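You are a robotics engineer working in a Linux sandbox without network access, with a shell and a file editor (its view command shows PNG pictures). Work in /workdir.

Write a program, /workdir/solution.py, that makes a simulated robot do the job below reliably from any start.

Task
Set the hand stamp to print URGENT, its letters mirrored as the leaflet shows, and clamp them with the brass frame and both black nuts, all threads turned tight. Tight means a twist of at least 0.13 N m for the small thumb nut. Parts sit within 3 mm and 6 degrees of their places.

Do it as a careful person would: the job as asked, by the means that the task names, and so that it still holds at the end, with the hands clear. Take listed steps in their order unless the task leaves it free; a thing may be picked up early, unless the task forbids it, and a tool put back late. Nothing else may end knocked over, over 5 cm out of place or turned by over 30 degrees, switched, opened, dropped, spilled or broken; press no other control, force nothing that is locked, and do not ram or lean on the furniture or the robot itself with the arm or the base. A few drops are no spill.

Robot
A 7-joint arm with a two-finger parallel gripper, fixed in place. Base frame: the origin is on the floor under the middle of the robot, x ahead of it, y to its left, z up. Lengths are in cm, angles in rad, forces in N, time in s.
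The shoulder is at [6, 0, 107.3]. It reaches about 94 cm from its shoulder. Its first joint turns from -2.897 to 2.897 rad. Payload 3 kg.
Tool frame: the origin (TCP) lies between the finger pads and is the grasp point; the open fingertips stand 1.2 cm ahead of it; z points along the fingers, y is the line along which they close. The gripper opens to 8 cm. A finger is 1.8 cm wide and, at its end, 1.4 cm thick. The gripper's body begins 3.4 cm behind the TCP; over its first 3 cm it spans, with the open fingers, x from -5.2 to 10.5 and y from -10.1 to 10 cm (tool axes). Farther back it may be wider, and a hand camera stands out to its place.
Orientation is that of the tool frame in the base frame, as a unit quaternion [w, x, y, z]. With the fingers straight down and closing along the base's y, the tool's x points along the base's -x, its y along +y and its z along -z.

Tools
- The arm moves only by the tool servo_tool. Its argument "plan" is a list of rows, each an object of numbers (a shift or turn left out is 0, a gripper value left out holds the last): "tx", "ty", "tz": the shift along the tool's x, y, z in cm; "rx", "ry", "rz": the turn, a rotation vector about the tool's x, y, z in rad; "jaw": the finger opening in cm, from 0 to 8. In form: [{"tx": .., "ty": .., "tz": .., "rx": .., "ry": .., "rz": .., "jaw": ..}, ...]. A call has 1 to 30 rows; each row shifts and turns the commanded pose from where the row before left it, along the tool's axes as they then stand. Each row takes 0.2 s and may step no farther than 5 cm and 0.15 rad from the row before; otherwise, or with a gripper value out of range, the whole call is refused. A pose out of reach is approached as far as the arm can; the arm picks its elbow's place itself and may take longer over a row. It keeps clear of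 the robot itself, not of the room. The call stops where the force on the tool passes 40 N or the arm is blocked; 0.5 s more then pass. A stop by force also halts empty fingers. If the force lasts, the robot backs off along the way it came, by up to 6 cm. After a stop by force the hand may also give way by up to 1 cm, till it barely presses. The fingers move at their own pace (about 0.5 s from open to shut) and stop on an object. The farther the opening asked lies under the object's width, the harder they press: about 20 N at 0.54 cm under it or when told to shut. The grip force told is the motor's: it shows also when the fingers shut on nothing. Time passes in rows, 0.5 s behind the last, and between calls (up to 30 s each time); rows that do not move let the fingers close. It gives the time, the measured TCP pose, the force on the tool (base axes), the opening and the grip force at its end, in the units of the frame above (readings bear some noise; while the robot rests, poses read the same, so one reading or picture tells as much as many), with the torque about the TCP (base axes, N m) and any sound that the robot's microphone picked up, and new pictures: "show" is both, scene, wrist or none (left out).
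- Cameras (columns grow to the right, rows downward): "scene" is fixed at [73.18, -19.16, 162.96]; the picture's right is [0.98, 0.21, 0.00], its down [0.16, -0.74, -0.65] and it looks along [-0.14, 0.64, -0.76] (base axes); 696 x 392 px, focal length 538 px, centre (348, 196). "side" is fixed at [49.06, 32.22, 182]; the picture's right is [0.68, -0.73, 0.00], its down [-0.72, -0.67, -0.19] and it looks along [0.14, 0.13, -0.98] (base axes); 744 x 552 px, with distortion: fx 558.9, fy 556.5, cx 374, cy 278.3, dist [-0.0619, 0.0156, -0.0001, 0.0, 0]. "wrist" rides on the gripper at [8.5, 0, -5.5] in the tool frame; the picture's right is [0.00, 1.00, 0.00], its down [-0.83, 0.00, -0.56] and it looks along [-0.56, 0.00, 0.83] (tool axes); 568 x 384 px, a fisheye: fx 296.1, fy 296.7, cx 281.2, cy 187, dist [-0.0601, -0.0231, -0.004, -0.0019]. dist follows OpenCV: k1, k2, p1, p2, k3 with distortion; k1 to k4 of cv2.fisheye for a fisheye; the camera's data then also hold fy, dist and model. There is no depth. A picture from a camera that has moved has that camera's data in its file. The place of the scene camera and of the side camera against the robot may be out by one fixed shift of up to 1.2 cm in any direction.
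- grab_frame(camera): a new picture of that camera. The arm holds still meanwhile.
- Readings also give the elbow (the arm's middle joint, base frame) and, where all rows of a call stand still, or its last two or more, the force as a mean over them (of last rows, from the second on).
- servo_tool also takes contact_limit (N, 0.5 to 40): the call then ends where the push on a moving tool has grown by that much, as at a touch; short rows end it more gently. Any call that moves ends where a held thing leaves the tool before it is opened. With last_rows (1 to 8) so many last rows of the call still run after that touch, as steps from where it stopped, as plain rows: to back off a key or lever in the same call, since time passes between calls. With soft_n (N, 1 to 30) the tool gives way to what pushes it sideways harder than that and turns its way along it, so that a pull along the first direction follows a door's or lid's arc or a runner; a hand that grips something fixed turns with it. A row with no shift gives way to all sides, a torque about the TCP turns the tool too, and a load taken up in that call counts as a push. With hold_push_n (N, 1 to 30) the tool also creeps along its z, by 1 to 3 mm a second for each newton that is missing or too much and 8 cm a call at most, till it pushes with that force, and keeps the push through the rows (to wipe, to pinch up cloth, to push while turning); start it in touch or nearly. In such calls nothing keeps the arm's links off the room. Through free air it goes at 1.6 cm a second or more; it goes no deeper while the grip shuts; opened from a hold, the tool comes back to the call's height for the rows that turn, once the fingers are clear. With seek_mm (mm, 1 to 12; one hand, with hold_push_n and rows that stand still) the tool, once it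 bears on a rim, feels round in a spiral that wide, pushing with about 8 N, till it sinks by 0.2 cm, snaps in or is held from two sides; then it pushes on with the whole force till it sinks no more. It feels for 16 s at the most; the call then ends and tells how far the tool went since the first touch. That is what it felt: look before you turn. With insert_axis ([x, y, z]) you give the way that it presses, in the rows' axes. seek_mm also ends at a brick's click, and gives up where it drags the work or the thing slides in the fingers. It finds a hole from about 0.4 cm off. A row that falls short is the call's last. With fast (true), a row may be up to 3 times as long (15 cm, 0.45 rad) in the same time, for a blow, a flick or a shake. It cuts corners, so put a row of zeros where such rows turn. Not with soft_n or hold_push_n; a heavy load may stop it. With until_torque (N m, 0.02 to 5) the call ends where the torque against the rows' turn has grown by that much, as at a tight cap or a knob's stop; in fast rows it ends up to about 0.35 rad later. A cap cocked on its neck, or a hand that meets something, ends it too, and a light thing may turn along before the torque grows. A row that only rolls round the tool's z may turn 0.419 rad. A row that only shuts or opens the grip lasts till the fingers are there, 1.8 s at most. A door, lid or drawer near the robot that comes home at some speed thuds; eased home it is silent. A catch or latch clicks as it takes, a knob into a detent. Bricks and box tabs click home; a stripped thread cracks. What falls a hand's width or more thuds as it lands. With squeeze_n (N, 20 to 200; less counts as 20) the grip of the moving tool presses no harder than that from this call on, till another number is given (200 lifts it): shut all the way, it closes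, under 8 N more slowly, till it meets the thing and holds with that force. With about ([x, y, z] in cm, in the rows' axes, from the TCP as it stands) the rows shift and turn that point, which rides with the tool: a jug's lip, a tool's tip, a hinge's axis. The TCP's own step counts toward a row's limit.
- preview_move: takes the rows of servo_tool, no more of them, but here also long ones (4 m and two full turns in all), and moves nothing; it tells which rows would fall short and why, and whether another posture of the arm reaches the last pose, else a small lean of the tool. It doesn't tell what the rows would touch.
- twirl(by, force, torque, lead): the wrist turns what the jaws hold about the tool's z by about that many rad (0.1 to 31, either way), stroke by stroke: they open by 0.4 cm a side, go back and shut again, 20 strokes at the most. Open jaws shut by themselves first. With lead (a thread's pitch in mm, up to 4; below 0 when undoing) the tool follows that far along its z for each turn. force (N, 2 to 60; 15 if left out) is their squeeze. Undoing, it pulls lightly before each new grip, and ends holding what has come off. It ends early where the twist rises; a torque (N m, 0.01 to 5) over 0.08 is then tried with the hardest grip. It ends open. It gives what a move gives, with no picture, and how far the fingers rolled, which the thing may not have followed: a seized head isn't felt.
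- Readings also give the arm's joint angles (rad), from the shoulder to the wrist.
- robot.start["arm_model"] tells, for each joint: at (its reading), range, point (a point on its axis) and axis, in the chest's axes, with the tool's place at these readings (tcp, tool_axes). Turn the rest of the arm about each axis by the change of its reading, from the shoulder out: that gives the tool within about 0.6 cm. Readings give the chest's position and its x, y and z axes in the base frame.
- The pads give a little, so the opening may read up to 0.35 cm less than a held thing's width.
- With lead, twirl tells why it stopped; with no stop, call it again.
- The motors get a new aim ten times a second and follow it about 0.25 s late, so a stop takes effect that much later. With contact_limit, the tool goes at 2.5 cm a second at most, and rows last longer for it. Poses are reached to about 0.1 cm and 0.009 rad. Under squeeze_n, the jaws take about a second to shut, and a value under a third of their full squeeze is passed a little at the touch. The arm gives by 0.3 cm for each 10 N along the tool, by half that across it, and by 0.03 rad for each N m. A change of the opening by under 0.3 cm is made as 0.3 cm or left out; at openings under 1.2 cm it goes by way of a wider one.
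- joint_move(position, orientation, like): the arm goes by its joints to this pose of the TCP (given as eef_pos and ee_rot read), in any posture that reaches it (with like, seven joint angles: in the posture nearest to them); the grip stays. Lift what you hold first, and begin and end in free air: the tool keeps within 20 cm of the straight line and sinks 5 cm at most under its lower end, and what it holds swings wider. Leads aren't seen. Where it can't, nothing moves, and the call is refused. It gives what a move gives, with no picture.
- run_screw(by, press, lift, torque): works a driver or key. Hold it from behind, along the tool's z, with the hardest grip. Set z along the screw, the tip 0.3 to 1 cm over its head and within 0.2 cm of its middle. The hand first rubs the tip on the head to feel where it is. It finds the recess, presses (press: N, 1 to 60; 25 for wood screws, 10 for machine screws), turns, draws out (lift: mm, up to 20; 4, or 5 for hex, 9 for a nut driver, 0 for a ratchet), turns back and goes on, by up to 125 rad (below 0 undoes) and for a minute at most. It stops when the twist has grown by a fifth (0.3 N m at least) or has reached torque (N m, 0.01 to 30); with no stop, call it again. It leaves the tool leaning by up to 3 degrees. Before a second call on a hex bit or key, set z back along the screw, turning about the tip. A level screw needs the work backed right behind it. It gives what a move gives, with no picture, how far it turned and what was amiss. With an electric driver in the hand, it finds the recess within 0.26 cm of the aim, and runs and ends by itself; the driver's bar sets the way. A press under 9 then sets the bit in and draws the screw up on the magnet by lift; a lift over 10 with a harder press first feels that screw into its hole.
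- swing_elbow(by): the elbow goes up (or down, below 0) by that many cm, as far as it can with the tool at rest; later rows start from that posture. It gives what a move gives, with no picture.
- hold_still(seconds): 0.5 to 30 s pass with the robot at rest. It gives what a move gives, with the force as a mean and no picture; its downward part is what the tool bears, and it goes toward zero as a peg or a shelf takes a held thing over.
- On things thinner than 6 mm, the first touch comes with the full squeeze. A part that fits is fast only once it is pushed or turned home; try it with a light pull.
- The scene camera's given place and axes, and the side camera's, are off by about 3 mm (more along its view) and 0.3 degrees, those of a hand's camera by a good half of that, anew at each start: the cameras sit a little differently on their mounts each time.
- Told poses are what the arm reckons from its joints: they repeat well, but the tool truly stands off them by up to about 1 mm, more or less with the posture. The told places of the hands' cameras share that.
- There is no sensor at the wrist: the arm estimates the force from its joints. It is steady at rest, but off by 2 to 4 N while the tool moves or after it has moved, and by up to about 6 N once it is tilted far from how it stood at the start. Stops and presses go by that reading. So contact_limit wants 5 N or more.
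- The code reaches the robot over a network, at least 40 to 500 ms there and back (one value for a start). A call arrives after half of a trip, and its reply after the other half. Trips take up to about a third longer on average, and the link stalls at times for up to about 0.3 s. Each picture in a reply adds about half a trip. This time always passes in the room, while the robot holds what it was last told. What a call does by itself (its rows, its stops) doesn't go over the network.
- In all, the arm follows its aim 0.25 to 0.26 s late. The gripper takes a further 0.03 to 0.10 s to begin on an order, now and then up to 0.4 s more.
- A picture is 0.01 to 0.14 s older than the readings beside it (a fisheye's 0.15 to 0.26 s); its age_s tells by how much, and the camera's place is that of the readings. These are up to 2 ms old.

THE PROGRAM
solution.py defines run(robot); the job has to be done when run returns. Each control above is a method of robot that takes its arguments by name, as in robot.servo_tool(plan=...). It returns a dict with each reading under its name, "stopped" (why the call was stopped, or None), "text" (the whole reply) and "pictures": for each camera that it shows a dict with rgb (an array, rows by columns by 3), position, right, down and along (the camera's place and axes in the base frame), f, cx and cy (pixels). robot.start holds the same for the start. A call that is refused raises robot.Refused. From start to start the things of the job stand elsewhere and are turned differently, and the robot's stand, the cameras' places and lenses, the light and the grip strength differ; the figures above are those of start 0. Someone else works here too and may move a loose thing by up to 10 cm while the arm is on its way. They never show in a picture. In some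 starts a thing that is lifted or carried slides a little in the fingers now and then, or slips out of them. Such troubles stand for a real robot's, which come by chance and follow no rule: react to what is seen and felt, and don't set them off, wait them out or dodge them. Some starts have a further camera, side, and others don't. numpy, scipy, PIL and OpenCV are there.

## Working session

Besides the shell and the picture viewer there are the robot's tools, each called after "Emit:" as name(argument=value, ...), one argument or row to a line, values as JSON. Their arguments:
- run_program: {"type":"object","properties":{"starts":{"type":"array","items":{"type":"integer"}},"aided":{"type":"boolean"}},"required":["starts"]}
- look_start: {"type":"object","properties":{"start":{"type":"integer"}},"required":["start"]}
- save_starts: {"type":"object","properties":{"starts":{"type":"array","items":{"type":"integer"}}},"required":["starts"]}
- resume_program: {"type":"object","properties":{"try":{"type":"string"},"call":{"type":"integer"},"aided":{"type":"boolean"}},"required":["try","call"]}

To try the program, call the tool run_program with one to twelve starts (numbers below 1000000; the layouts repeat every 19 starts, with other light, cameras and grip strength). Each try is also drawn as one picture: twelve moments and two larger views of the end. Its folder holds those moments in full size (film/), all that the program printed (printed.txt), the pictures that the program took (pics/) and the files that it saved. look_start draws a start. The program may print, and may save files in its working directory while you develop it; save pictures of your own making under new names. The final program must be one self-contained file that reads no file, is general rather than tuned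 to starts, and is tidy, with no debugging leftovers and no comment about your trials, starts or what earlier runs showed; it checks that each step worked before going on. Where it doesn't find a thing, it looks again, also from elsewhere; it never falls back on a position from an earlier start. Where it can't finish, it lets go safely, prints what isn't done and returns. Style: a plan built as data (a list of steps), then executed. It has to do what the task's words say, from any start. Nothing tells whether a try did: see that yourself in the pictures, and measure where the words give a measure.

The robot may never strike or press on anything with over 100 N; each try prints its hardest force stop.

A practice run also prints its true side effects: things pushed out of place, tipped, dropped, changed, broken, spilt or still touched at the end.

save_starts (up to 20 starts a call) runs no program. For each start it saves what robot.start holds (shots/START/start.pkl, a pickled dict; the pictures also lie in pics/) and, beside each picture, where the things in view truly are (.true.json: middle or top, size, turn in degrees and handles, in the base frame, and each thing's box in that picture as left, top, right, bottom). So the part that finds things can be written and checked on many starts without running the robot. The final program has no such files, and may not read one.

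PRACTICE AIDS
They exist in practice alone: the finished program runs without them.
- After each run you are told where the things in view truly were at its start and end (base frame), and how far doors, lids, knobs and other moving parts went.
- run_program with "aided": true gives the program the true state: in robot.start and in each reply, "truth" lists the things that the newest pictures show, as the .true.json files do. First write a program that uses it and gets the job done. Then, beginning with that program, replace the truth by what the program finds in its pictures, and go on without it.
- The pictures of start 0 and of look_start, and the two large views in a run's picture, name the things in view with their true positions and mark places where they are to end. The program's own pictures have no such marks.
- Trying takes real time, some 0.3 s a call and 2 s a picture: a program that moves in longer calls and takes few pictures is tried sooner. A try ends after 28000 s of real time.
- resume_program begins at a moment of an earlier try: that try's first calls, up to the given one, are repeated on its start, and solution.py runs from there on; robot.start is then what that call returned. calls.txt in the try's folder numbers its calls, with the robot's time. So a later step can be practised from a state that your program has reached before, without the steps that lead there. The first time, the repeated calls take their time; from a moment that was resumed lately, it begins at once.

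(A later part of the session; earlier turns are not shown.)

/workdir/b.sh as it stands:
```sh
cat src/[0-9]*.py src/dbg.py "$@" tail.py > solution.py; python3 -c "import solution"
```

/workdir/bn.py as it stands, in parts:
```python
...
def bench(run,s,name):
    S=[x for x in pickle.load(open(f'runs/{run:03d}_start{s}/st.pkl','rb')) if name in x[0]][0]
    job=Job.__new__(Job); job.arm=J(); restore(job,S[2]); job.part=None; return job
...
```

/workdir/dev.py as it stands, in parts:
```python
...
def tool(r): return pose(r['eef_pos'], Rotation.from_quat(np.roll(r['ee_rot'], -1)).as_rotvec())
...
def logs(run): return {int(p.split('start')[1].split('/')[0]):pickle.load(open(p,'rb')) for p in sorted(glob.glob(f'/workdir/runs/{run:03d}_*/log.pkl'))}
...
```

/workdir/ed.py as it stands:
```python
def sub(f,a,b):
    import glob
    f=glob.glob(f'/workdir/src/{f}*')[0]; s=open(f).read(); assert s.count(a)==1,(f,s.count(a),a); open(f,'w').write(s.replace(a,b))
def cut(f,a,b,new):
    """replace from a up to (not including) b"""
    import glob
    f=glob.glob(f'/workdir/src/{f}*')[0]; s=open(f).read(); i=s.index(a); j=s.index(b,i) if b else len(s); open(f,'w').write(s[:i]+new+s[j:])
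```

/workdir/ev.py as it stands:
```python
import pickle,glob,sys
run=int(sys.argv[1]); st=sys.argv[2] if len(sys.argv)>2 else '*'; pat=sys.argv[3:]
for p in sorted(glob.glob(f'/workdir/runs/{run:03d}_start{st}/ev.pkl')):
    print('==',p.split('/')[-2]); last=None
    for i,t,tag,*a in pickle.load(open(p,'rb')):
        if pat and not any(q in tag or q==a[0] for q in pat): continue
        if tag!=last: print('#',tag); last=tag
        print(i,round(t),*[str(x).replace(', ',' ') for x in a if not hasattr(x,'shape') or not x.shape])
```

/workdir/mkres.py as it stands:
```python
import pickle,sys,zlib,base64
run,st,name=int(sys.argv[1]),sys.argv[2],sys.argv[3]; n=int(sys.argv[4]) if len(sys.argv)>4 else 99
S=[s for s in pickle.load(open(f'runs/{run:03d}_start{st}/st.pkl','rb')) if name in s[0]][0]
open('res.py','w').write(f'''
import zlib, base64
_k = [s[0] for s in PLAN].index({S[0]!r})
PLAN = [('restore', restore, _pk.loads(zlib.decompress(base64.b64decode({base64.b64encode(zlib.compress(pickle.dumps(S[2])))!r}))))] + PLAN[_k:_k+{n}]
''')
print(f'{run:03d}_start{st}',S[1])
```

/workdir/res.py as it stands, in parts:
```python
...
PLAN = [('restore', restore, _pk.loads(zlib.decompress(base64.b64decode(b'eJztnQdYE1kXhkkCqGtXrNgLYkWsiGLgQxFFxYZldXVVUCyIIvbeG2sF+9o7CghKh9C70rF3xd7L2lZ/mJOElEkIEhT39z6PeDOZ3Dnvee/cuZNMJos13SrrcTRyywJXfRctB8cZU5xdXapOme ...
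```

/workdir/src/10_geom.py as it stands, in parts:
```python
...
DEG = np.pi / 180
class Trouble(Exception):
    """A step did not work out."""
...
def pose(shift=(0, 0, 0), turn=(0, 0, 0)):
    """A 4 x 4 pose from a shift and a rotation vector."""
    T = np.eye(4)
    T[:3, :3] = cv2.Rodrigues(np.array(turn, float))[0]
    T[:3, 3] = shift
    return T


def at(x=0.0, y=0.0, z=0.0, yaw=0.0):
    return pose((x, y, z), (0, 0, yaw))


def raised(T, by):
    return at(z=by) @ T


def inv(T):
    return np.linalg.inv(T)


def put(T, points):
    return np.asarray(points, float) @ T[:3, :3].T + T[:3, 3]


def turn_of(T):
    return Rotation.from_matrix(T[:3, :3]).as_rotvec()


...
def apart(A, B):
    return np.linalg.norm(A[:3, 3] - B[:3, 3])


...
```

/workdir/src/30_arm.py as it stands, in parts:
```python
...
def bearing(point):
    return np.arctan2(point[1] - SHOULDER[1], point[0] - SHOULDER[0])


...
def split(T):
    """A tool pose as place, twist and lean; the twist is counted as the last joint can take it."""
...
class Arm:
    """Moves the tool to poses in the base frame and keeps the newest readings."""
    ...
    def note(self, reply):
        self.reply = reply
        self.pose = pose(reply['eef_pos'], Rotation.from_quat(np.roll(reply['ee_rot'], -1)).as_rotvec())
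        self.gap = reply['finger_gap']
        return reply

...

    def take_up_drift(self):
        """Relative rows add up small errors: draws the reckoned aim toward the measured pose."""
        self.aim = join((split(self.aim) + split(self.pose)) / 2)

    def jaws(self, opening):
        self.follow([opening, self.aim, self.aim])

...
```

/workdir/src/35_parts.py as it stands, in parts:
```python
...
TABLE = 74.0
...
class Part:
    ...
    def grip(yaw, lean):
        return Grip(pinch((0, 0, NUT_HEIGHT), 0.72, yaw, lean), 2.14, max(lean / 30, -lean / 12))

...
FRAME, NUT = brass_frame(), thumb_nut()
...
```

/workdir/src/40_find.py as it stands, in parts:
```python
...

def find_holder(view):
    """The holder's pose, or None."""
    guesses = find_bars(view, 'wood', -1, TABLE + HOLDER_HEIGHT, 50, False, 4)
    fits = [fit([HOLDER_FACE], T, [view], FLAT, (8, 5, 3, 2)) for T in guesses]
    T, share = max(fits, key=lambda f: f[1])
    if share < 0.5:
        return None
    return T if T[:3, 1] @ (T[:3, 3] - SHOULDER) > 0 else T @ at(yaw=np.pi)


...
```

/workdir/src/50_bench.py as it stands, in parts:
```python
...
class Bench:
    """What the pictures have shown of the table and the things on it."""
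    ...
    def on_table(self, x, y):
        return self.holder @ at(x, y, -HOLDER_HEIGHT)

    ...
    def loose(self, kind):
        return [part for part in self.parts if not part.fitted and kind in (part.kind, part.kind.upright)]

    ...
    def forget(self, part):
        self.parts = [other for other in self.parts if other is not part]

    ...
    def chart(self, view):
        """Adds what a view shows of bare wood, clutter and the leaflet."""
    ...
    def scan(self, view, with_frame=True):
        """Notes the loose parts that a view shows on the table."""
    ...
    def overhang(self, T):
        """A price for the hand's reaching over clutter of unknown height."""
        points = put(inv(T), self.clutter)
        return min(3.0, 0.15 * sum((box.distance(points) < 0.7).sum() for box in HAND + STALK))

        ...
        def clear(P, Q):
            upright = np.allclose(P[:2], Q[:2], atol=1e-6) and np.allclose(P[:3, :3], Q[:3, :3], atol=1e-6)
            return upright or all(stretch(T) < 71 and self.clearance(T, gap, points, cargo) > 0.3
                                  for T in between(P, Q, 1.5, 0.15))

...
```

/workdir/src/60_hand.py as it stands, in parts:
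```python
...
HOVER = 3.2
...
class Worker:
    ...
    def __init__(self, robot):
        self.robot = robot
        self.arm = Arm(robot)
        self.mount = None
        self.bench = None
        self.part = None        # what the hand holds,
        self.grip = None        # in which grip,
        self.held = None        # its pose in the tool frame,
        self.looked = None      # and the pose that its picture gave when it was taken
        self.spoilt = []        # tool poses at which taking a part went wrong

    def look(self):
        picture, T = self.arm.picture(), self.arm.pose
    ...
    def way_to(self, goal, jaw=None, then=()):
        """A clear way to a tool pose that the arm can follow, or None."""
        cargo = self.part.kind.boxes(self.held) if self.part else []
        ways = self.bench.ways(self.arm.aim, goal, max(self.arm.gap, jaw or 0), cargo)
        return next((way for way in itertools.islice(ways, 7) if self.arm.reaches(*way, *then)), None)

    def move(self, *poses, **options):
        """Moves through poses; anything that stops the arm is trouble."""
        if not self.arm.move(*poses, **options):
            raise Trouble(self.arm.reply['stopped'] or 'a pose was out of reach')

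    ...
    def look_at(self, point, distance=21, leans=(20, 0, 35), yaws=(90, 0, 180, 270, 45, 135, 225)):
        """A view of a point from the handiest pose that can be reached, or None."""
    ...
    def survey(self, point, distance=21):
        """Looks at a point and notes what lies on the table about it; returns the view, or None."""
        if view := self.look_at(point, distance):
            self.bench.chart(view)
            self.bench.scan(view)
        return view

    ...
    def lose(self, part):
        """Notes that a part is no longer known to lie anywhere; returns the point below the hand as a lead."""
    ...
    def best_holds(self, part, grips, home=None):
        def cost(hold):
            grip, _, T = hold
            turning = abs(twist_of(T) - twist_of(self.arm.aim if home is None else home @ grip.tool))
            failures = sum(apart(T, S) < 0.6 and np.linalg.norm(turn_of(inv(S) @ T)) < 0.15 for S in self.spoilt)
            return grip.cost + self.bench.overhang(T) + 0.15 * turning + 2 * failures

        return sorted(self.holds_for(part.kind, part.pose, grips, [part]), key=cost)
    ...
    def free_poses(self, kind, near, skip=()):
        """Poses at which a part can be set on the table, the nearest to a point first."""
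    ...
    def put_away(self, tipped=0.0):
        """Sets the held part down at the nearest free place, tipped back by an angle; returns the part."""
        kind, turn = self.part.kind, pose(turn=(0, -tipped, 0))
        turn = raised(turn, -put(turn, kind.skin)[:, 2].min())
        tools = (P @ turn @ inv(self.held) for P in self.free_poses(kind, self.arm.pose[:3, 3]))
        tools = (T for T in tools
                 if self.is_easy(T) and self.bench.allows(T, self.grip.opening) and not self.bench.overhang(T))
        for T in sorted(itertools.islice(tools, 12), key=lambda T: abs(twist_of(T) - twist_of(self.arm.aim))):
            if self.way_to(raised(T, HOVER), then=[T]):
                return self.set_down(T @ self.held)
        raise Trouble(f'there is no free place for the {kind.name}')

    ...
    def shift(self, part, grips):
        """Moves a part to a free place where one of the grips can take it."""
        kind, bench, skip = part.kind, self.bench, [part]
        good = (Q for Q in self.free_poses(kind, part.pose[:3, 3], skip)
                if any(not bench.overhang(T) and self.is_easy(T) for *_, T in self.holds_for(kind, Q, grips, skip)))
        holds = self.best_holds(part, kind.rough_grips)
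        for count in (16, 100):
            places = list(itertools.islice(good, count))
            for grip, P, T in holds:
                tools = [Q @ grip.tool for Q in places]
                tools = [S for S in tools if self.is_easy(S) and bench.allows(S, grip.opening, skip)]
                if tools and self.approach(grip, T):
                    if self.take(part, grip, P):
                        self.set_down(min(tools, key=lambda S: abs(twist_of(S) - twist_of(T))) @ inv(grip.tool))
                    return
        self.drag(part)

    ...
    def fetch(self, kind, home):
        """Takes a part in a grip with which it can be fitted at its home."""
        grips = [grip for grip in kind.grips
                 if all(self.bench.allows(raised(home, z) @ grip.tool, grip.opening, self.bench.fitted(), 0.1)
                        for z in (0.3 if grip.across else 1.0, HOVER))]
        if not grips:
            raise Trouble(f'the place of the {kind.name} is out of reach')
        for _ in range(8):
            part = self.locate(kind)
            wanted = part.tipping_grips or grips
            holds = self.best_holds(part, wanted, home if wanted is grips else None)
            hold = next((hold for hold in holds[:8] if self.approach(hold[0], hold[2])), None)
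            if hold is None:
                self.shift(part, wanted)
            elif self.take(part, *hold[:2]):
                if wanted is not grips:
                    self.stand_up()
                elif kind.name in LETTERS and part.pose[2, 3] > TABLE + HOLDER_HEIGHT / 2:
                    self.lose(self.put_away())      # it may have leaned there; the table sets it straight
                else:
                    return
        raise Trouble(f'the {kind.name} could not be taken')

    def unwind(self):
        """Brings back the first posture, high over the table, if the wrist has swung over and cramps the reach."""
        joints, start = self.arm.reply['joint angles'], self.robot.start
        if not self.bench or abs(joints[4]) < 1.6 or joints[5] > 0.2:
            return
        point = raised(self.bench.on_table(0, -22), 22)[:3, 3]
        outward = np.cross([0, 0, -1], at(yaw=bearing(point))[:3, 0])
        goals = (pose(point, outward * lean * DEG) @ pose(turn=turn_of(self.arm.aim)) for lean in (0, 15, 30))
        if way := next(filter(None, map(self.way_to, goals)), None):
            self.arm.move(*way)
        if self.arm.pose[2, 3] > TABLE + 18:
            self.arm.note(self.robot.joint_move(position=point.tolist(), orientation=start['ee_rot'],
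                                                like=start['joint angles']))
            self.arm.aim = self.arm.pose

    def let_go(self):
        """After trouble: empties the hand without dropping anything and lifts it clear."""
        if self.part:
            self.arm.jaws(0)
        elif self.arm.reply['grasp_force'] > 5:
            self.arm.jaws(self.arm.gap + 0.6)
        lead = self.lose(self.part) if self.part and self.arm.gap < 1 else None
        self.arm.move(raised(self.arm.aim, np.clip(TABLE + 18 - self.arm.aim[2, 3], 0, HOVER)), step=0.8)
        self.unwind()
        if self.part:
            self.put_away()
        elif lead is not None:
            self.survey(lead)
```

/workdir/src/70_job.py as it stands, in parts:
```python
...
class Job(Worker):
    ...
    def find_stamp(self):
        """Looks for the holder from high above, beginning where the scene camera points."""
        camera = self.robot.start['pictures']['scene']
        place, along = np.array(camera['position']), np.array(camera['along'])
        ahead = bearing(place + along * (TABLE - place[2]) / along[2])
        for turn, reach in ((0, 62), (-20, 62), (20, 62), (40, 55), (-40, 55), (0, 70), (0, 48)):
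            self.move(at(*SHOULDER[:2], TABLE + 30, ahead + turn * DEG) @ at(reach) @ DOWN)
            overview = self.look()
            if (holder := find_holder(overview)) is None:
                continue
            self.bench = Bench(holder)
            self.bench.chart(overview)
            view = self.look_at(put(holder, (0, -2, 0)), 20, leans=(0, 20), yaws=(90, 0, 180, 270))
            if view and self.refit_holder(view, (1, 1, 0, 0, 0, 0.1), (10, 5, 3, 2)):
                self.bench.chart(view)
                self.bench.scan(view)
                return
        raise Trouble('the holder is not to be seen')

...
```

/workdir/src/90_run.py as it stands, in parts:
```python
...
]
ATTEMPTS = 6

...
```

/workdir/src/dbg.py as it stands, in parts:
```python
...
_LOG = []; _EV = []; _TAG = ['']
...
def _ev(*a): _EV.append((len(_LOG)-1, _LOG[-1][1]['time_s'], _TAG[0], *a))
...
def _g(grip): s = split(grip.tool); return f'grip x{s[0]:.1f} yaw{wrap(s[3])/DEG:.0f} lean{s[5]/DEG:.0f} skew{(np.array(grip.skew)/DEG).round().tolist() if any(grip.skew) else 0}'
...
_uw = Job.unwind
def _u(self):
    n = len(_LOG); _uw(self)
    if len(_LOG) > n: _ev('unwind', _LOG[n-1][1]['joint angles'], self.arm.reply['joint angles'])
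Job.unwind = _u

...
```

```bash
cd /workdir && grep -n "class Grip" -A22 src/35_parts.py | head -60; cat > /tmp/x.py <<'EOF'
from ed import *
sub('40','''def find_holder(view):
    """The holder's pose, or None."""''','''def find_holder(view, least_share):
    """The holder's pose, or None."""''')
sub('40','''    if share < 0.5:
        return None
    return T if''','''    if share < least_share:
        return None
    return T if''')
cut('70','''            if (holder := find_holder(overview)) is None:''','''        raise Trouble('the holder is not to be seen')''','''            if (holder := find_holder(overview, 0.5)) is None:
                continue
            self.bench = Bench(holder)
            self.bench.chart(overview)
            view = self.look_at(put(holder, (0, -2, 0)), 20, leans=(0, 20), yaws=(90, 0, 180, 270))
            # Only a close view of both its ends tells surely where the holder stands.
            if view and (holder := find_holder(view, 0.8)) is not None:
                self.bench = Bench(holder)
                self.bench.chart(overview)
                self.bench.chart(view)
                self.bench.scan(view)
                return
''')
sub('60','''        self.spoilt = []        # tool poses at which taking a part went wrong
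''','''        self.spoilt = []        # tool poses at which taking a part went wrong
        self.awkward = []       # grips in which a part could not be fitted
''')
sub('60','''            return grip.cost + self.bench.overhang(T) + 0.15 * turning + 2 * failures
''','''            failures += sum(grip is other for other in self.awkward)
            return grip.cost + self.bench.overhang(T) + 0.15 * turning + 2 * failures
''')
sub('60','''        good = (Q for Q in self.free_poses(kind, part.pose[:3, 3], skip)
                if any(not''','''        good = (Q for Q in self.free_poses(kind, part.pose[:3, 3], skip) if apart(Q, part.pose) > 2.5
                and any(not''')
cut('60','''    def unwind(self):''',None,'''    def unwind(self):
        """Brings back the first posture, high over the table, if the wrist has swung over and cramps the reach."""
        joints, start = self.arm.reply['joint angles'], self.robot.start
        if not self.bench or abs(joints[4]) < 1.6 or joints[5] > 0.2:
            return
        point = raised(self.bench.on_table(0, -22), 22)[:3, 3]
        outward = np.cross([0, 0, -1], at(yaw=bearing(point))[:3, 0])
        goals = (pose(point, outward * lean * DEG) @ pose(turn=turn_of(self.arm.aim)) for lean in (0, 15, 30))
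        if way := next(filter(None, map(self.way_to, goals)), None):
            self.arm.move(*way)
        if self.arm.pose[2, 3] > TABLE + 18:
            with contextlib.suppress(self.robot.Refused):
                self.arm.note(self.robot.joint_move(position=point.tolist(), orientation=start['ee_rot'],
                                                    like=start['joint angles']))
                self.arm.aim = self.arm.pose

    def let_go(self):
        """After trouble: empties the hand without dropping anything and lifts it clear."""
        if self.part:
            self.arm.jaws(0)
        elif self.arm.reply['grasp_force'] > 5:
            self.arm.jaws(self.arm.gap + 0.6)
        lead = self.lose(self.part) if self.part and self.arm.gap < 1 else None
        self.arm.move(raised(self.arm.aim, np.clip(TABLE + 18 - self.arm.aim[2, 3], 0, HOVER)), step=0.8)
        if self.part:
            self.awkward.append(self.grip)
            self.put_away()
        self.unwind()
        if lead is not None:
            self.survey(lead)
''')
sub('90','ATTEMPTS = 6','ATTEMPTS = 8')
EOF
python3 -c "exec(open('/tmp/x.py').read())"; grep -n "refit_holder" src/*.py; python3 mkres.py 69 223 "lay on the brass" 1
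```

```text
55:class Grip:
56-    """A tool pose in a part's frame, with the part's width between the pads."""
57-    tool: np.ndarray
58-    width: float
59-    cost: float = 0.0
60-    across: bool = True     # the fingers close across the holder
61-    skew: tuple = (0, 0, 0)  # the turn that they give the part as they close
62-
63-    def turned(self, P):
64-        """The pose that a part at P has once it is gripped."""
65-        return P @ pose(self.tool[:3, 3], self.skew) @ pose(-self.tool[:3, 3])
66-
67-    @property
68-    def opening(self):
69-        return self.width + PLAY + min(1.0, 3 * np.linalg.norm(self.skew))
70-
71-
72-@dataclass(eq=False)
73-class Kind:
74-    """The make of a part; its frame lies in the middle of its underside."""
75-    name: str
76-    shape: list
77-    outlines: list
src/70_job.py:56:    def refit_holder(self, view, spread=(0.2, 0.2, 0, 0, 0, 0.01), reaches=(6, 3, 2, 2)):
src/70_job.py:68:        if not self.refit_holder(view) and not self.refit_holder(view, (1, 1, 0, 0, 0, 0.1), (10, 5, 3, 2)):
069_start223 149
```

```bash
cd /workdir && sh b.sh res.py && echo ok; sed -n 85,213p src/35_parts.py
```

```text
ok
    def skin(self):
        return np.vstack([box.skin(0.4) for box in self.shape])

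    def boxes(self, T):
        return [box.moved(T) for box in self.shape]

    def distance(self, T, points):
        return min(box.distance(points).min() for box in self.boxes(T))


@dataclass(eq=False)
class Part:
    kind: Kind
    pose: np.ndarray
    fitted: bool = False
    seen_from: float = 0.0
    turns: float = 0.0      # that a nut has been given on its stud
    seated: bool = False    # it has resisted being turned back
    backed_off: int = 0     # how often it has not
    twists: tuple = ()      # that it has borne without turning
    upside_down: bool = False   # a nut looks the same either way up, but has its thread at one end only

    @property
    def twist(self):
        return np.mean(self.twists[-3:]) if self.twists else 0.0

    @property
    def tipping_grips(self):
        """The grips for turning the part toward upright; none if it is upright."""
        return self.kind.grips if self.kind.upright else NUT_TIPPING if self.upside_down else []


def rough_grips(top, bite, widths):
    """Grips from all sides on a small part; the skew ones turn it into line as they close."""
    grips = []
    yaws, leans, skews, rolls = (0, 90, 180, 270), (0, 20, 40, -15), (0, -15, 15, -30, 30, 44), (0, -9, 9)
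    for yaw, lean, skew, roll in itertools.product(yaws, leans, skews, rolls):
        turn = turn_of(at(yaw=(yaw + skew) * DEG) @ pose(turn=(roll * DEG, 0, 0)) @ at(yaw=-yaw * DEG))
        cost = max(lean / 40, -lean / 10) + abs(skew) / 15 + abs(roll) / 5
        grips.append(Grip(pinch((0, 0, top), bite, yaw, lean), widths[yaw % 180 == 0], cost, skew=turn))
    return grips


def tipping_grips(point, bite, width):
    """Grips from which the hand can tip a part by TIPPING so that its +x side comes up."""
    return [Grip(pinch(point, bite, yaw, lean), width) for yaw, lean in ((0, 45), (180, -25))]


def letter_block(letter):
    width, loops = LETTERS[letter]
    xs = (-width / 2, width / 2)
    shape = [Box(xs, (-1.2, 1.2), (0, 0.8)), Box(xs, (-0.9, 0.9), (0.8, 2.2)),
             Box((0.15 - width / 2, width / 2 - 0.15), (-0.75, 0.75), (2.2, 2.4))]
    glyph = Outline([np.reshape(loop, (-1, 2)) / 100 for loop in loops], 2.4, 'red', wall=0.2, step=0.1, trim=0.06)
    grips = [Grip(pinch((min(0, width - 1.85) / 2, 0, 2.2), 0.9, yaw), 1.8) for yaw in (0, 180)]
    grips += [Grip(pinch((0, 0, 2.2), 0.66, yaw, lean), width, 1 + lean / 30, False)
              for yaw, lean in ((90, 0), (-90, 0), (-90, 20), (-90, 35))]
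    turns = (0, np.pi) if letter == 'N' else (0,)
    return Kind(letter, shape, [glyph], turns, grips, rough_grips(2.2, 0.9, (width, 1.8)), 0.6)


def brass_frame():
    zs = (0, FRAME_THICKNESS)
    shape = [Box(side * np.array([5.3, 9.3]), (-1.8, 1.8), zs) for side in (-1, 1)]
    shape += [Box((-5.3, 5.3), side * np.array([0.93, 1.8]), zs) for side in (-1, 1)]
    loops = [rectangle(9.3, 1.8), rectangle(5.31, 0.93)[::-1]]
    loops += [circle(0.25, x, 8)[::-1] for x in (-STUD_X, STUD_X)]
    grips = [Grip(pinch((x, 0, FRAME_THICKNESS), 0.8, yaw), 3.6, abs(x) / 4)
             for x in (0, -2.5, 2.5) for yaw in (0, 180)]
    grips += [Grip(pinch((x, 0, FRAME_THICKNESS), bite, yaw, lean), 4.0, cost, False)
              for lean, bite, cost in ((34, 0.65, 2), (26, 0.56, 3)) for x in (-7.3, 7.3) for yaw in (-90, 90)]
    outline = Outline(loops, FRAME_THICKNESS, 'brass')
    return Kind('frame', shape, [outline], (0, np.pi), grips, grips, 0.4, (1, 1, 0.3, 0.005, 0.01, 0.1))


def thumb_nut():
    shape = [Box((-1.07, 1.07), (-1.07, 1.07), (0, NUT_HEIGHT))]
    outlines = [Outline([circle(1.07, count=24)], NUT_HEIGHT, 'warm', -1, wall=NUT_HEIGHT),
                Outline([circle(0.27, count=12)], NUT_HEIGHT, 'blue', -1)]

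    def grip(yaw, lean):
        return Grip(pinch((0, 0, NUT_HEIGHT), 0.72, yaw, lean), 2.14, max(lean / 30, -lean / 12))

    grips = [grip(*angles) for angles in ((0, 0), (90, 0), (180, 0), (255, 25), (255, 33), (255, 45))]
    rough = [grip(0, lean) for lean in (0, 12, 25, 29, 33, 38, 45, -15, -21, -26)]
    return Kind('nut', shape, outlines, tuple(np.arange(24) * 15 * DEG), grips, rough, 0.45, (1, 1, 0, 0, 0, 0))


FRAME, NUT = brass_frame(), thumb_nut()
NUT_TIPPING = tipping_grips((0.25, 0, NUT_HEIGHT), 0.7, 2.14)
REST_HEIGHT = 1.4
REST_SHAPE = [Box(side * np.array([5.8, 7.1]), (-2.6, 2.6), (0, REST_HEIGHT)) for side in (-1, 1)]
FRAME_REST = Kind('rest', REST_SHAPE + [Box((-5.8, 5.8), (-0.6, 0.6), (0, 0.5))], [], (0,), [], [])
KINDS = {letter: letter_block(letter) for letter in LETTERS}


def fallen(kind, way, shape, tilt, yaw, grip_x, grip_width):
    """A part that has tipped over toward +x by tilt degrees; its grips are those for standing it up."""
    T = pose(turn=(0, tilt * DEG, 0)) @ at(yaw=yaw * DEG)
    points = put(T, np.vstack([box.skin(3) for box in shape]))
    low, high = points.min(0), points.max(0)
    length, width, height = high - low
    T = pose(-np.r_[(low + high)[:2] / 2, low[2]]) @ T
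    bite = max(1.0, height - 0.7)
    grips = tipping_grips((grip_x, 0, height), bite, grip_width)
    turns = (0, np.pi) if way == 'face' else (0,)
    return Kind(f'{kind.name} on its {way}', [box.moved(T) for box in shape], [], turns, grips,
                rough_grips(height, bite, (length, width)), upright=kind)


@functools.cache
def fallen_kinds(kind):
    """The ways in which a part can lie after a fall."""
    if kind is FRAME:
        return []
    if kind is NUT:
        disc = [Box((-1.0, 1.0), (-0.45, 0.45), (0, NUT_HEIGHT), at(yaw=k * np.pi / 4)) for k in range(4)]
        return [fallen(kind, 'rim', disc, 90, 0, 0.3, 2.14)]
    width = LETTERS[kind.name][0]
    return [fallen(kind, 'side', kind.shape, 90, 0, 0.7, 1.8),
            fallen(kind, 'back', kind.shape, 102, 90, 0.45, width),
            fallen(kind, 'face', kind.shape, 180, 90, 0.45, width)]


def home_of(letter):
    """A letter's pose in the holder's frame, with the row closed up to the right."""
    before = sum(LETTERS[other][0] for other in WORD[:WORD.index(letter)])
    return at(CHANNEL_END - before - LETTERS[letter][0] / 2, 0, -CHANNEL_DEPTH)
```

Emit:
resume_program(
  try="069_start223",
  call=149,
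  aided=true,
)

```text
start 223: the program ran to its end; ended at 300 s after 21 calls; force stops 0; side effects: none; picture: runs/072_start223/film.png
truly, at the start (base frame, cm): letter u block middle [40.2, 49.4, 75.2], turned -45.0 degrees; letter r block middle [48.9, 55.3, 75.2], turned 110.0 degrees; letter g block middle [53.8, 46.2, 75.2], turned 75.0 degrees; letter e block middle [58.4, 22.7, 75.2], turned -180.0 degrees; letter n block middle [57.1, 61.0, 75.2], turned 104.0 degrees; letter t block middle [46.5, 45.8, 75.2], turned -80.0 degrees; brass frame middle [67.2, 26.8, 75.6], turned -49.0 degrees; small thumb nut middle [48.1, 31.0, 74.5], turned -11.0 degrees; small thumb nut middle [67.2, 12.7, 74.5], turned 39.0 degrees; letter f block middle [44.4, 38.3, 75.2], turned -39.0 degrees; letter c block middle [53.8, 39.5, 75.2], turned -49.0 degrees
truly, at the end (base frame, cm): letter u block middle [72.5, 39.9, 82.6], turned -45.0 degrees; letter r block middle [71.2, 41.2, 82.6], turned -45.0 degrees; letter g block middle [70.0, 42.5, 82.6], turned -45.0 degrees; letter e block middle [68.8, 43.7, 82.6], turned -45.0 degrees; letter n block middle [67.5, 44.9, 82.6], turned 135.0 degrees; letter t block middle [66.2, 46.2, 82.6], turned -45.0 degrees; brass frame middle [69.3, 43.1, 82.4], turned -45.0 degrees; small thumb nut middle [48.1, 31.0, 74.5], turned -11.0 degrees; small thumb nut middle [67.2, 12.7, 74.5], turned 39.0 degrees; stamp holder middle [69.3, 43.1, 79.5], turned -45.0 degrees; letter c block middle [53.8, 39.5, 75.2], turned -49.0 degrees; stamp leaflet middle [79.5, 65.8, 87.3], turned -36.0 degrees; frame rest middle [67.2, 26.8, 74.7], turned -49.0 degrees; letter f block middle [44.4, 38.3, 75.2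], turned -39.0 degrees; red tape gun middle [37.1, 63.1, 76.9], turned 55.0 degrees; sender label middle [92.3, 20.4, 80.5], turned 45.0 degrees
truly, parts that move: white carton right bottom flap turns from 90 (shut) to 0 (open) degrees: -0 at the start, -0 to -0 on the way, -0 at the end; white carton right wall turns from 90 (shut) to 0 (open) degrees: 2 at the start, 2 to 2 on the way, 2 at the end; white carton right top flap turns from 90 (shut) to 0 (open) degrees: -0 at the start, -0 to -0 on the way, -0 at the end
The stamp is set to URGENT and clamped.
t 299.8 calls 20 cpu 2
```

```bash
cd /workdir && sed -n 156,165p runs/069_start223/calls.txt; python3 ev.py 72 223 | cut -c1-150; cat > xp.py <<'EOF'

def _hold(job):
    job.arm.aim = job.arm.pose
    part = job.bench.loose(FRAME)[0]
    job.bench.forget(part)
    job.part = part
    job.grip = next(g for g in FRAME.grips if 'x-7.3 yaw-90 lean34' in _g(g))
    job.held = inv(job.grip.tool)
    job.let_go()
PLAN.insert(1, ('hold', _hold))
EOF
sh b.sh res.py xp.py
```

```text
156 276.4 s servo_tool
157 276.7 s preview_move
158 280.5 s servo_tool
159 281.4 s servo_tool
160 283.2 s servo_tool
161 284.6 s servo_tool
162 286.1 s servo_tool
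163 286.4 s preview_move
164 291.0 s servo_tool
165 292.6 s servo_tool
== 072_start223
# lay on the brass frame
1 270 take frame grip x-7.3 yaw-90 lean34 skew0 [10.06 -13.02 -6.89 0.88 -0.7 -3.79]
2 271 take [-0.04 0.02 0.08 0.0 0.65 -0.12] 0.77
5 276 fit_held [0.01 0.02 0.09 -2.01 0.06 -0.1] 0.79
8 282 fit_held [0.01 0.0 -0.09 -0.93 -0.09 0.07] 0.86
8 282 refit_holder [-0.02 0.02 0.0 0.0 0.0 0.08] 0.99
10 285 fit_held [0.01 -0.02 0.02 0.36 -0.3 0.07] 0.77
15 294 release [0.13 -0.09 1.58 0.17 4.85 -0.41] [-0.7 -0.9 2.4]
18 299 find_placed [-0.06 -0.0 0.03 -0.56 -0.42 -0.16] 0.58
18 299 find_placed [0.0 0.14 -0.39 1.48 -2.1 0.12] 0.53
```

Emit:
resume_program(
  try="069_start223",
  call=160,
  aided=true,
)

```text
start 223: the program ran to its end; ended at 411 s after 188 calls; force stops 0; side effects: none; picture: runs/073_start223/film.png
truly, at the start (base frame, cm): letter u block middle [40.2, 49.4, 75.2], turned -45.0 degrees; letter r block middle [48.9, 55.3, 75.2], turned 110.0 degrees; letter g block middle [53.8, 46.2, 75.2], turned 75.0 degrees; letter e block middle [58.4, 22.7, 75.2], turned -180.0 degrees; letter n block middle [57.1, 61.0, 75.2], turned 104.0 degrees; letter t block middle [46.5, 45.8, 75.2], turned -80.0 degrees; brass frame middle [67.2, 26.8, 75.6], turned -49.0 degrees; small thumb nut middle [48.1, 31.0, 74.5], turned -11.0 degrees; small thumb nut middle [67.2, 12.7, 74.5], turned 39.0 degrees; letter f block middle [44.4, 38.3, 75.2], turned -39.0 degrees; letter c block middle [53.8, 39.5, 75.2], turned -49.0 degrees
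truly, at the end (base frame, cm): letter u block middle [72.5, 40.0, 82.6], turned -45.0 degrees; letter r block middle [71.2, 41.2, 82.6], turned -45.0 degrees; letter g block middle [70.0, 42.5, 82.6], turned -45.0 degrees; letter e block middle [68.8, 43.7, 82.6], turned -45.0 degrees; letter n block middle [67.5, 44.9, 82.6], turned 135.0 degrees; letter t block middle [66.2, 46.2, 82.6], turned -45.0 degrees; brass frame middle [69.3, 43.2, 82.4], turned 135.0 degrees; small thumb nut middle [48.1, 31.0, 74.5], turned -11.0 degrees; small thumb nut middle [67.2, 12.7, 74.5], turned 39.0 degrees; stamp holder middle [69.3, 43.1, 79.5], turned -45.0 degrees; letter c block middle [53.8, 39.5, 75.2], turned -49.0 degrees; frame rest middle [67.2, 26.8, 74.7], turned -49.0 degrees; stamp leaflet middle [79.5, 65.8, 87.3], turned -36.0 degrees; letter f block middle [44.4, 38.3, 75.2], turned -39.0 degrees; sender label middle [92.3, 20.4, 80.5], turned 45.0 degrees; green seal middle [95.9, 16.0, 80.6], turned -45.0 degrees
truly, parts that move: white carton right bottom flap turns from 90 (shut) to 0 (open) degrees: -0 at the start, -0 to -0 on the way, -0 at the end; white carton right wall turns from 90 (shut) to 0 (open) degrees: 2 at the start, 2 to 2 on the way, 2 at the end
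The stamp is set to URGENT and clamped.
t 411.3 calls 42 cpu 18
```

```bash
cd /workdir && python3 ev.py 73 223 | cut -c1-150 | grep -v "preview no"; python3 ev.py 73 223 | grep -c "preview no"; python3 ev.py 73 223 | grep "preview no" | sed -n '1,5p;$p'
```

```text
== 073_start223
# hold
2 287 set_down [3.0 -21.0 -8.2 -0.0 -0.0 -30.0]
4 294 fit_held [0.02 -0.02 0.1 0.1 -0.11 0.01] 0.49
6 297 stop stopped in row 7: the force on the tool changed by as much as was aske [54.64 33.19 75.57] [-1.3 -2.8 0.6] 0.14
6 297 release [3.05 -20.99 -7.78 0.1 -0.1 -30.04] [-1.3 -2.8 0.6]
10 306 unwind [0.852 0.661 -0.333 1.955 -2.251 0.009 -0.508] [0.342 0.272 -0.023 2.056 -2.354 -0.379 -1.147]
# lay on the brass frame
10 306 shift frame
11 355 take frame grip x-7.3 yaw90 lean34 skew0 [3.0 -21.0 -8.2 -0.0 0.0 150.0]
12 356 take [-0.13 0.05 0.02 -0.01 -0.32 -0.11] 0.82
15 361 fit_held [-0.01 0.0 0.04 1.42 -0.01 -0.07] 0.83
16 363 set_down [-18.0 -15.0 -8.2 0.0 -0.0 60.0]
18 368 fit_held [0.03 0.01 -0.08 0.38 -0.18 -0.0] 0.81
20 372 release [-17.98 -14.98 -8.09 0.1 -0.15 59.97] [1.0 -0.9 1.3]
23 380 take frame grip x-0.0 yaw-180 lean-0 skew0 [-18.0 -15.0 -8.2 0.0 -0.0 60.0]
24 381 take [0.12 -0.0 0.08 -0.01 -0.17 -0.3] 0.81
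27 386 fit_held [-0.02 -0.0 -0.01 -0.05 0.17 -0.05] 0.64
30 394 fit_held [0.02 0.01 0.06 0.03 0.53 0.13] 0.71
30 394 refit_holder [-0.01 0.05 0.0 0.0 0.0 0.02] 0.96
32 397 fit_held [-0.05 -0.01 0.01 0.0 0.3 -0.04] 0.64
37 406 release [0.01 0.04 0.51 0.17 -0.21 -0.18] [-0.4 -0.7 0.4]
40 410 find_placed [0.11 0.06 0.12 -0.09 0.13 -0.13] 0.69
40 410 find_placed [0.14 0.06 -1.03 0.04 0.06 -0.14] 0.65
140
10 306 preview no [56.55 26.16 75.3 109.76 142.66 -0.0]
10 306 preview no [56.55 26.16 75.3 109.76 142.66 -0.0]
10 306 preview no [56.55 26.16 75.3 109.76 142.66 -0.0]
10 306 preview no [56.55 26.16 75.3 109.76 142.66 -0.0]
10 306 preview no [56.55 26.16 75.3 109.76 142.66 -0.0]
10 306 preview no [55.91 28.57 75.3 109.76 142.66 -0.0]
```

```bash
cd /workdir && cat > xo.py <<'EOF'

def run(robot):
    arm = Arm(robot)
    qs = [0.744, -0.417, 0.014, 2.316, 0.007, 1.243, 0.752]
    P = arm.pose[:3, 3].copy()
    down = [0.0, 0.0, 1.0, 0.001]
    outward = np.cross([0, 0, -1], at(yaw=bearing(P))[:3, 0])
    R = pose(turn=turn_of(arm.aim))
    for lean in (0, 2, 4, 6, 8, 12, 16, 20, 30):
        arm.move(pose(P, outward * lean * DEG) @ R)
        print(lean, arm.reply['joint angles'])
        try:
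            r = robot.joint_move(position=list(map(float, P)), orientation=down, like=qs)
            print('OK', r['joint angles'])
            break
        except robot.Refused as e:
            print('refused', e)
EOF
sh b.sh xo.py
```

```text
(no output)
```

Emit:
resume_program(
  try="069_start223",
  call=166,
  aided=true,
)

```text
start 223: the program ran to its end; ended at 309 s after 14 calls; force stops 0; side effects: stamp frame is still touched; picture: runs/074_start223/film.png
truly, at the start (base frame, cm): letter u block middle [40.2, 49.4, 75.2], turned -45.0 degrees; letter r block middle [48.9, 55.3, 75.2], turned 110.0 degrees; letter g block middle [53.8, 46.2, 75.2], turned 75.0 degrees; letter e block middle [58.4, 22.7, 75.2], turned -180.0 degrees; letter n block middle [57.1, 61.0, 75.2], turned 104.0 degrees; letter t block middle [46.5, 45.8, 75.2], turned -80.0 degrees; brass frame middle [67.2, 26.8, 75.6], turned -49.0 degrees; small thumb nut middle [48.1, 31.0, 74.5], turned -11.0 degrees; small thumb nut middle [67.2, 12.7, 74.5], turned 39.0 degrees; letter f block middle [44.4, 38.3, 75.2], turned -39.0 degrees; letter c block middle [53.8, 39.5, 75.2], turned -49.0 degrees
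truly, at the end (base frame, cm): letter u block middle [72.5, 40.0, 82.6], turned -45.0 degrees; letter r block middle [71.2, 41.2, 82.6], turned -45.0 degrees; letter g block middle [70.0, 42.5, 82.6], turned -45.0 degrees; letter e block middle [68.7, 43.7, 82.6], turned -45.0 degrees; letter n block middle [67.5, 44.9, 82.6], turned 135.0 degrees; letter t block middle [66.2, 46.2, 82.6], turned -45.0 degrees; brass frame middle [54.2, 34.9, 95.0], turned 90.0 degrees; small thumb nut middle [48.1, 31.0, 74.5], turned -11.0 degrees; small thumb nut middle [67.2, 12.7, 74.5], turned 39.0 degrees; letter c block middle [53.8, 39.5, 75.2], turned -49.0 degrees; letter f block middle [44.4, 38.3, 75.2], turned -39.0 degrees; frame rest middle [67.2, 26.8, 74.7], turned -49.0 degrees; stamp holder middle [69.3, 43.1, 79.5], turned -45.0 degrees; sender label middle [92.3, 20.4, 80.5], turned 45.0 degrees; postcard middle [83.4, 4.2, 75.4], turned -45.0 degrees
0 [0.232, 0.269, 0.099, 2.061, -2.395, -0.349, -1.117]
refused it found no way there; nothing moved
2 [0.086, 0.258, 0.234, 2.114, -2.293, -0.297, -1.257]
refused it found no way there; nothing moved
4 [-0.192, 0.265, 0.506, 2.175, -2.189, -0.223, -1.419]
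refused it found no way there; nothing moved
6 [-0.469, 0.312, 0.803, 2.203, -2.239, -0.134, -1.428]
refused it found no way there; nothing moved
8 [-0.658, 0.372, 1.0, 2.238, -2.241, -0.054, -1.478]
refused it found no way there; nothing moved
12 [-0.826, 0.485, 1.192, 2.264, -2.409, 0.063, -1.4]
refused it found no way there; nothing moved
16 [-0.913, 0.579, 1.293, 2.295, -2.531, 0.159, -1.36]
OK [0.464, 0.152, 0.061, 2.183, -0.009, 0.808, 0.525]
t 303.7 calls 8 cpu 1
```

```bash
cd /workdir && cat > /tmp/x.py <<'EOF'
from ed import *
cut('60','''    def unwind(self):''','''    def let_go(self):''','''    def unwind(self):
        """Brings back the first posture if the wrist has swung over and cramps the reach; tells whether it did."""
        joints, start = self.arm.reply['joint angles'], self.robot.start
        if not self.bench or abs(joints[4]) < 1.6 or joints[5] > 0.2:
            return False
        point, turn = raised(self.bench.on_table(0, -22), 22)[:3, 3], pose(turn=turn_of(self.arm.aim))
        outward = np.cross([0, 0, -1], at(yaw=bearing(point))[:3, 0])
        for lean in range(0, 48, 8):
            if way := self.way_to(pose(point, outward * lean * DEG) @ turn):
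                self.arm.move(*way)
            if self.arm.pose[2, 3] > TABLE + 18 and self.arm.swing_to(point, start['ee_rot'], start['joint angles']):
                return True
        return False

''')
sub('30','''    def take_up_drift(self):''','''    def swing_to(self, position, orientation, like):
        """Goes to a pose by the joints, in a posture like the given one; tells whether there was a way."""
        try:
            self.note(self.robot.joint_move(position=position.tolist(), orientation=orientation, like=like))
        except self.robot.Refused:
            return False
        self.aim = self.pose
        return True

    def take_up_drift(self):''')
sub('60','''            if hold is None:
                self.shift(part, wanted)
''','''            if hold is None:
                if not self.unwind():
                    self.shift(part, wanted)
''')
sub('60','''        raise Trouble(f'there is no free place for the {kind.name}')''','''        self.unwind()
        raise Trouble(f'there is no free place for the {kind.name}')''')
sub('dbg','''    n = len(_LOG); _uw(self)
    if len(_LOG) > n: _ev('unwind', _LOG[n-1][1]['joint angles'], self.arm.reply['joint angles'])
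''','''    n = len(_LOG); r = _uw(self)
    if len(_LOG) > n: _ev('unwind', _LOG[n-1][1]['joint angles'], self.arm.reply['joint angles'], r)
    return r
''')
EOF
python3 -c "exec(open('/tmp/x.py').read())"; sh b.sh res.py xp.py
```

```text
(no output)
```

Emit:
resume_program(
  try="069_start223",
  call=160,
  aided=true,
)

```text
start 223: the program ran to its end; ended at 1608 s after 3822 calls; force stops 0; side effects: none; picture: runs/075_start223/film.png
truly, at the start (base frame, cm): letter u block middle [40.2, 49.4, 75.2], turned -45.0 degrees; letter r block middle [48.9, 55.3, 75.2], turned 110.0 degrees; letter g block middle [53.8, 46.2, 75.2], turned 75.0 degrees; letter e block middle [58.4, 22.7, 75.2], turned -180.0 degrees; letter n block middle [57.1, 61.0, 75.2], turned 104.0 degrees; letter t block middle [46.5, 45.8, 75.2], turned -80.0 degrees; brass frame middle [67.2, 26.8, 75.6], turned -49.0 degrees; small thumb nut middle [48.1, 31.0, 74.5], turned -11.0 degrees; small thumb nut middle [67.2, 12.7, 74.5], turned 39.0 degrees; letter f block middle [44.4, 38.3, 75.2], turned -39.0 degrees; letter c block middle [53.8, 39.5, 75.2], turned -49.0 degrees
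truly, at the end (base frame, cm): letter u block middle [72.5, 40.0, 82.6], turned -45.0 degrees; letter r block middle [71.2, 41.2, 82.6], turned -45.0 degrees; letter g block middle [70.0, 42.5, 82.6], turned -45.0 degrees; letter e block middle [68.7, 43.7, 82.6], turned -45.0 degrees; letter n block middle [67.5, 44.9, 82.6], turned 135.0 degrees; letter t block middle [66.2, 46.2, 82.6], turned -45.0 degrees; brass frame middle [56.4, 26.1, 74.2], turned -75.0 degrees; small thumb nut middle [48.1, 31.0, 74.5], turned -11.0 degrees; small thumb nut middle [67.2, 12.7, 74.5], turned 39.0 degrees; letter c block middle [53.8, 39.5, 75.2], turned -49.0 degrees; letter f block middle [44.4, 38.3, 75.2], turned -39.0 degrees; frame rest middle [67.2, 26.8, 74.7], turned -49.0 degrees; stamp holder middle [69.3, 43.1, 79.5], turned -45.0 degrees; sender label middle [92.3, 20.4, 80.5], turned 45.0 degrees; postcard middle [83.4, 4.2, 75.4], turned -45.0 degrees
lay on the brass frame: the frame could not be taken
lay on the brass frame: the frame could not be taken
lay on the brass frame: the frame could not be taken
lay on the brass frame: the frame could not be taken
lay on the brass frame: the frame could not be taken
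lay on the brass frame: the frame could not be taken
lay on the brass frame: the frame could not be taken
lay on the brass frame: the frame could not be taken
Not done: lay on the brass frame
t 1608.2 calls 164 cpu 264
```

```bash
cd /workdir; python3 ev.py 75 223 | cut -c1-150 | grep -v "preview no" | head -12; python3 ev.py 75 223 | grep "preview no" | awk '{$1="";$2="";print}' | uniq -c | head -30; python3 -c "
from dev import *
L=logs(75)[223]
for i,(t,r) in enumerate(L[:24]):
    v=split(tool(r)); print(i,t[-12:],np.round(v[:3],1).tolist(),np.round(v[3:]/DEG).tolist(),r['joint angles'])
"
```

```text
== 075_start223
# hold
2 287 set_down [3.0 -21.0 -8.2 -0.0 -0.0 -30.0]
4 294 fit_held [0.01 -0.01 0.11 0.14 -0.12 -0.02] 0.52
6 297 stop stopped in row 5: the force on the tool changed by as much as was aske [54.55 33.22 75.57] [-1.6 -1.1 -1.0] 0.09
6 297 release [2.96 -21.02 -7.77 0.24 -0.16 -30.08] [-1.6 -1.1 -1.0]
10 306 unwind [0.855 0.663 -0.337 1.953 -2.251 0.01 -0.503] [0.377 0.269 -0.068 2.07 -2.295 -0.379 -1.204] True
# lay on the brass frame
12 326 unwind [0.377 0.269 -0.068 2.07 -2.295 -0.379 -1.204] [0.375 0.269 -0.066 2.072 -2.293 -0.379 -1.206] True
14 346 unwind [0.375 0.269 -0.066 2.072 -2.293 -0.379 -1.206] [0.375 0.269 -0.066 2.072 -2.293 -0.379 -1.206] True
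16 365 unwind [0.375 0.269 -0.066 2.072 -2.293 -0.379 -1.206] [0.375 0.269 -0.066 2.072 -2.293 -0.379 -1.206] True
18 384 unwind [0.375 0.269 -0.066 2.072 -2.293 -0.379 -1.206] [0.375 0.269 -0.066 2.072 -2.293 -0.379 -1.206] True
      7   preview no [56.55 26.16 75.3 109.76 142.66 -0.0]
     14   preview no [56.55 26.17 75.3 -142.66 109.76 0.0]
      7   preview no [56.55 26.16 75.3 109.76 142.66 -0.0]
      7   preview no [57.19 23.75 75.3 -142.66 109.76 0.0]
      7   preview no [55.91 28.57 75.3 109.76 142.66 -0.0]
      7   preview no [55.9 28.59 75.3 -142.66 109.76 0.0]
      7   preview no [57.19 23.74 75.3 109.76 142.66 -0.0]
      7   preview no [56.55 26.16 75.3 109.76 142.66 -0.0]
     14   preview no [56.55 26.17 75.3 -142.66 109.76 0.0]
      7   preview no [56.55 26.16 75.3 109.76 142.66 -0.0]
      7   preview no [57.19 23.75 75.3 -142.66 109.76 0.0]
      7   preview no [55.91 28.57 75.3 109.76 142.66 -0.0]
      7   preview no [55.9 28.59 75.3 -142.66 109.76 0.0]
      7   preview no [57.19 23.74 75.3 109.76 142.66 -0.0]
      7   preview no [56.55 26.16 75.3 109.76 142.66 -0.0]
     14   preview no [56.55 26.17 75.3 -142.66 109.76 0.0]
      7   preview no [56.55 26.16 75.3 109.76 142.66 -0.0]
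      7   preview no [57.19 23.75 75.3 -142.66 109.76 0.0]
      7   preview no [55.91 28.57 75.3 109.76 142.66 -0.0]
      7   preview no [55.9 28.59 75.3 -142.66 109.76 0.0]
      7   preview no [57.19 23.74 75.3 109.76 142.66 -0.0]
      7   preview no [56.55 26.16 75.3 109.76 142.66 -0.0]
     14   preview no [56.55 26.17 75.3 -142.66 109.76 0.0]
      7   preview no [56.55 26.16 75.3 109.76 142.66 -0.0]
      7   preview no [57.19 23.75 75.3 -142.66 109.76 0.0]
      7   preview no [55.91 28.57 75.3 109.76 142.66 -0.0]
      7   preview no [55.9 28.59 75.3 -142.66 109.76 0.0]
      7   preview no [57.19 23.74 75.3 109.76 142.66 -0.0]
      7   preview no [56.55 26.16 75.3 109.76 142.66 -0.0]
     14   preview no [56.55 26.17 75.3 -142.66 109.76 0.0]
0  [63.3, 47.4, 85.9] [225.0, -0.0, 34.0] [0.703, 1.059, -0.119, 0.932, -2.833, -0.578, -0.321]
1 hold [63.2, 47.4, 85.9] [225.0, -0.0, 34.0] [0.703, 1.058, -0.119, 0.932, -2.833, -0.578, -0.321]
2 hold [63.1, 47.4, 87.8] [225.0, -0.0, 35.0] [0.705, 1.007, -0.12, 0.979, -2.827, -0.574, -0.33]
3 hold [54.6, 33.2, 78.4] [195.0, -0.0, 34.0] [0.871, 0.661, -0.354, 1.953, -2.262, 0.002, -0.487]
4 hold [54.6, 33.2, 78.4] [195.0, -0.0, 34.0] [0.873, 0.661, -0.354, 1.953, -2.26, 0.002, -0.489]
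5 hold [54.6, 33.2, 75.8] [195.0, -0.0, 34.0] [0.803, 0.71, -0.271, 1.927, -2.311, 0.052, -0.452]
6 hold [54.6, 33.2, 75.6] [195.0, -0.0, 34.0] [0.798, 0.714, -0.262, 1.927, -2.314, 0.058, -0.449]
7 hold [54.6, 33.1, 75.6] [195.0, -0.0, 34.0] [0.794, 0.712, -0.262, 1.927, -2.318, 0.058, -0.449]
8 hold [54.6, 33.2, 78.2] [195.0, -0.0, 34.0] [0.855, 0.663, -0.337, 1.953, -2.251, 0.01, -0.503]
9 hold [53.8, 27.5, 96.0] [195.0, -0.0, 34.0] [1.508, 0.469, -1.18, 2.073, -2.262, -0.387, -0.499]
10 hold [53.7, 27.6, 96.0] [225.0, -0.0, 34.0] [0.377, 0.269, -0.068, 2.07, -2.295, -0.379, -1.204]
11  brass frame [53.7, 27.6, 96.0] [225.0, -0.0, 34.0] [0.375, 0.269, -0.066, 2.072, -2.293, -0.379, -1.206]
12  brass frame [53.7, 27.6, 96.0] [225.0, -0.0, 34.0] [0.375, 0.269, -0.066, 2.072, -2.293, -0.379, -1.206]
13  brass frame [53.7, 27.6, 96.0] [225.0, -0.0, 34.0] [0.375, 0.269, -0.066, 2.072, -2.293, -0.379, -1.206]
14  brass frame [53.7, 27.6, 96.0] [225.0, -0.0, 34.0] [0.375, 0.269, -0.066, 2.072, -2.293, -0.379, -1.206]
15  brass frame [53.7, 27.6, 96.0] [225.0, -0.0, 34.0] [0.375, 0.269, -0.066, 2.072, -2.293, -0.379, -1.206]
16  brass frame [53.7, 27.6, 96.0] [225.0, -0.0, 34.0] [0.375, 0.269, -0.066, 2.072, -2.293, -0.379, -1.206]
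17  brass frame [53.7, 27.6, 96.0] [225.0, -0.0, 34.0] [0.375, 0.269, -0.066, 2.072, -2.293, -0.379, -1.206]
18  brass frame [53.7, 27.6, 96.0] [225.0, -0.0, 34.0] [0.375, 0.269, -0.066, 2.072, -2.293, -0.379, -1.206]
19  brass frame [53.7, 27.6, 96.0] [225.0, -0.0, 34.0] [0.375, 0.269, -0.066, 2.072, -2.293, -0.379, -1.206]
20  brass frame [53.7, 27.6, 96.0] [225.0, -0.0, 34.0] [0.375, 0.269, -0.066, 2.072, -2.293, -0.379, -1.206]
21  brass frame [53.7, 27.6, 96.0] [225.0, -0.0, 34.0] [0.375, 0.269, -0.066, 2.072, -2.293, -0.379, -1.206]
22  brass frame [53.7, 27.6, 96.0] [225.0, -0.0, 34.0] [0.375, 0.269, -0.066, 2.072, -2.293, -0.379, -1.206]
23  brass frame [53.7, 27.6, 96.0] [225.0, -0.0, 34.0] [0.375, 0.269, -0.066, 2.072, -2.293, -0.379, -1.206]Traceback (most recent call last):
  File "/workdir/ev.py", line 8, in <module>
    print(i,round(t),*[str(x).replace(', ',' ') for x in a if not hasattr(x,'shape') or not x.shape])
    ~~~~~^^^^^^^^^^^^^^^^^^^^^^^^^^^^^^^^^^^^^^^^^^^^^^^^^^^^^^^^^^^^^^^^^^^^^^^^^^^^^^^^^^^^^^^^^^^^
BrokenPipeError: [Errno 32] Broken pipe
Traceback (most recent call last):
  File "/workdir/ev.py", line 8, in <module>
    print(i,round(t),*[str(x).replace(', ',' ') for x in a if not hasattr(x,'shape') or not x.shape])
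    ~~~~~^^^^^^^^^^^^^^^^^^^^^^^^^^^^^^^^^^^^^^^^^^^^^^^^^^^^^^^^^^^^^^^^^^^^^^^^^^^^^^^^^^^^^^^^^^^^
BrokenPipeError: [Errno 32] Broken pipe
```

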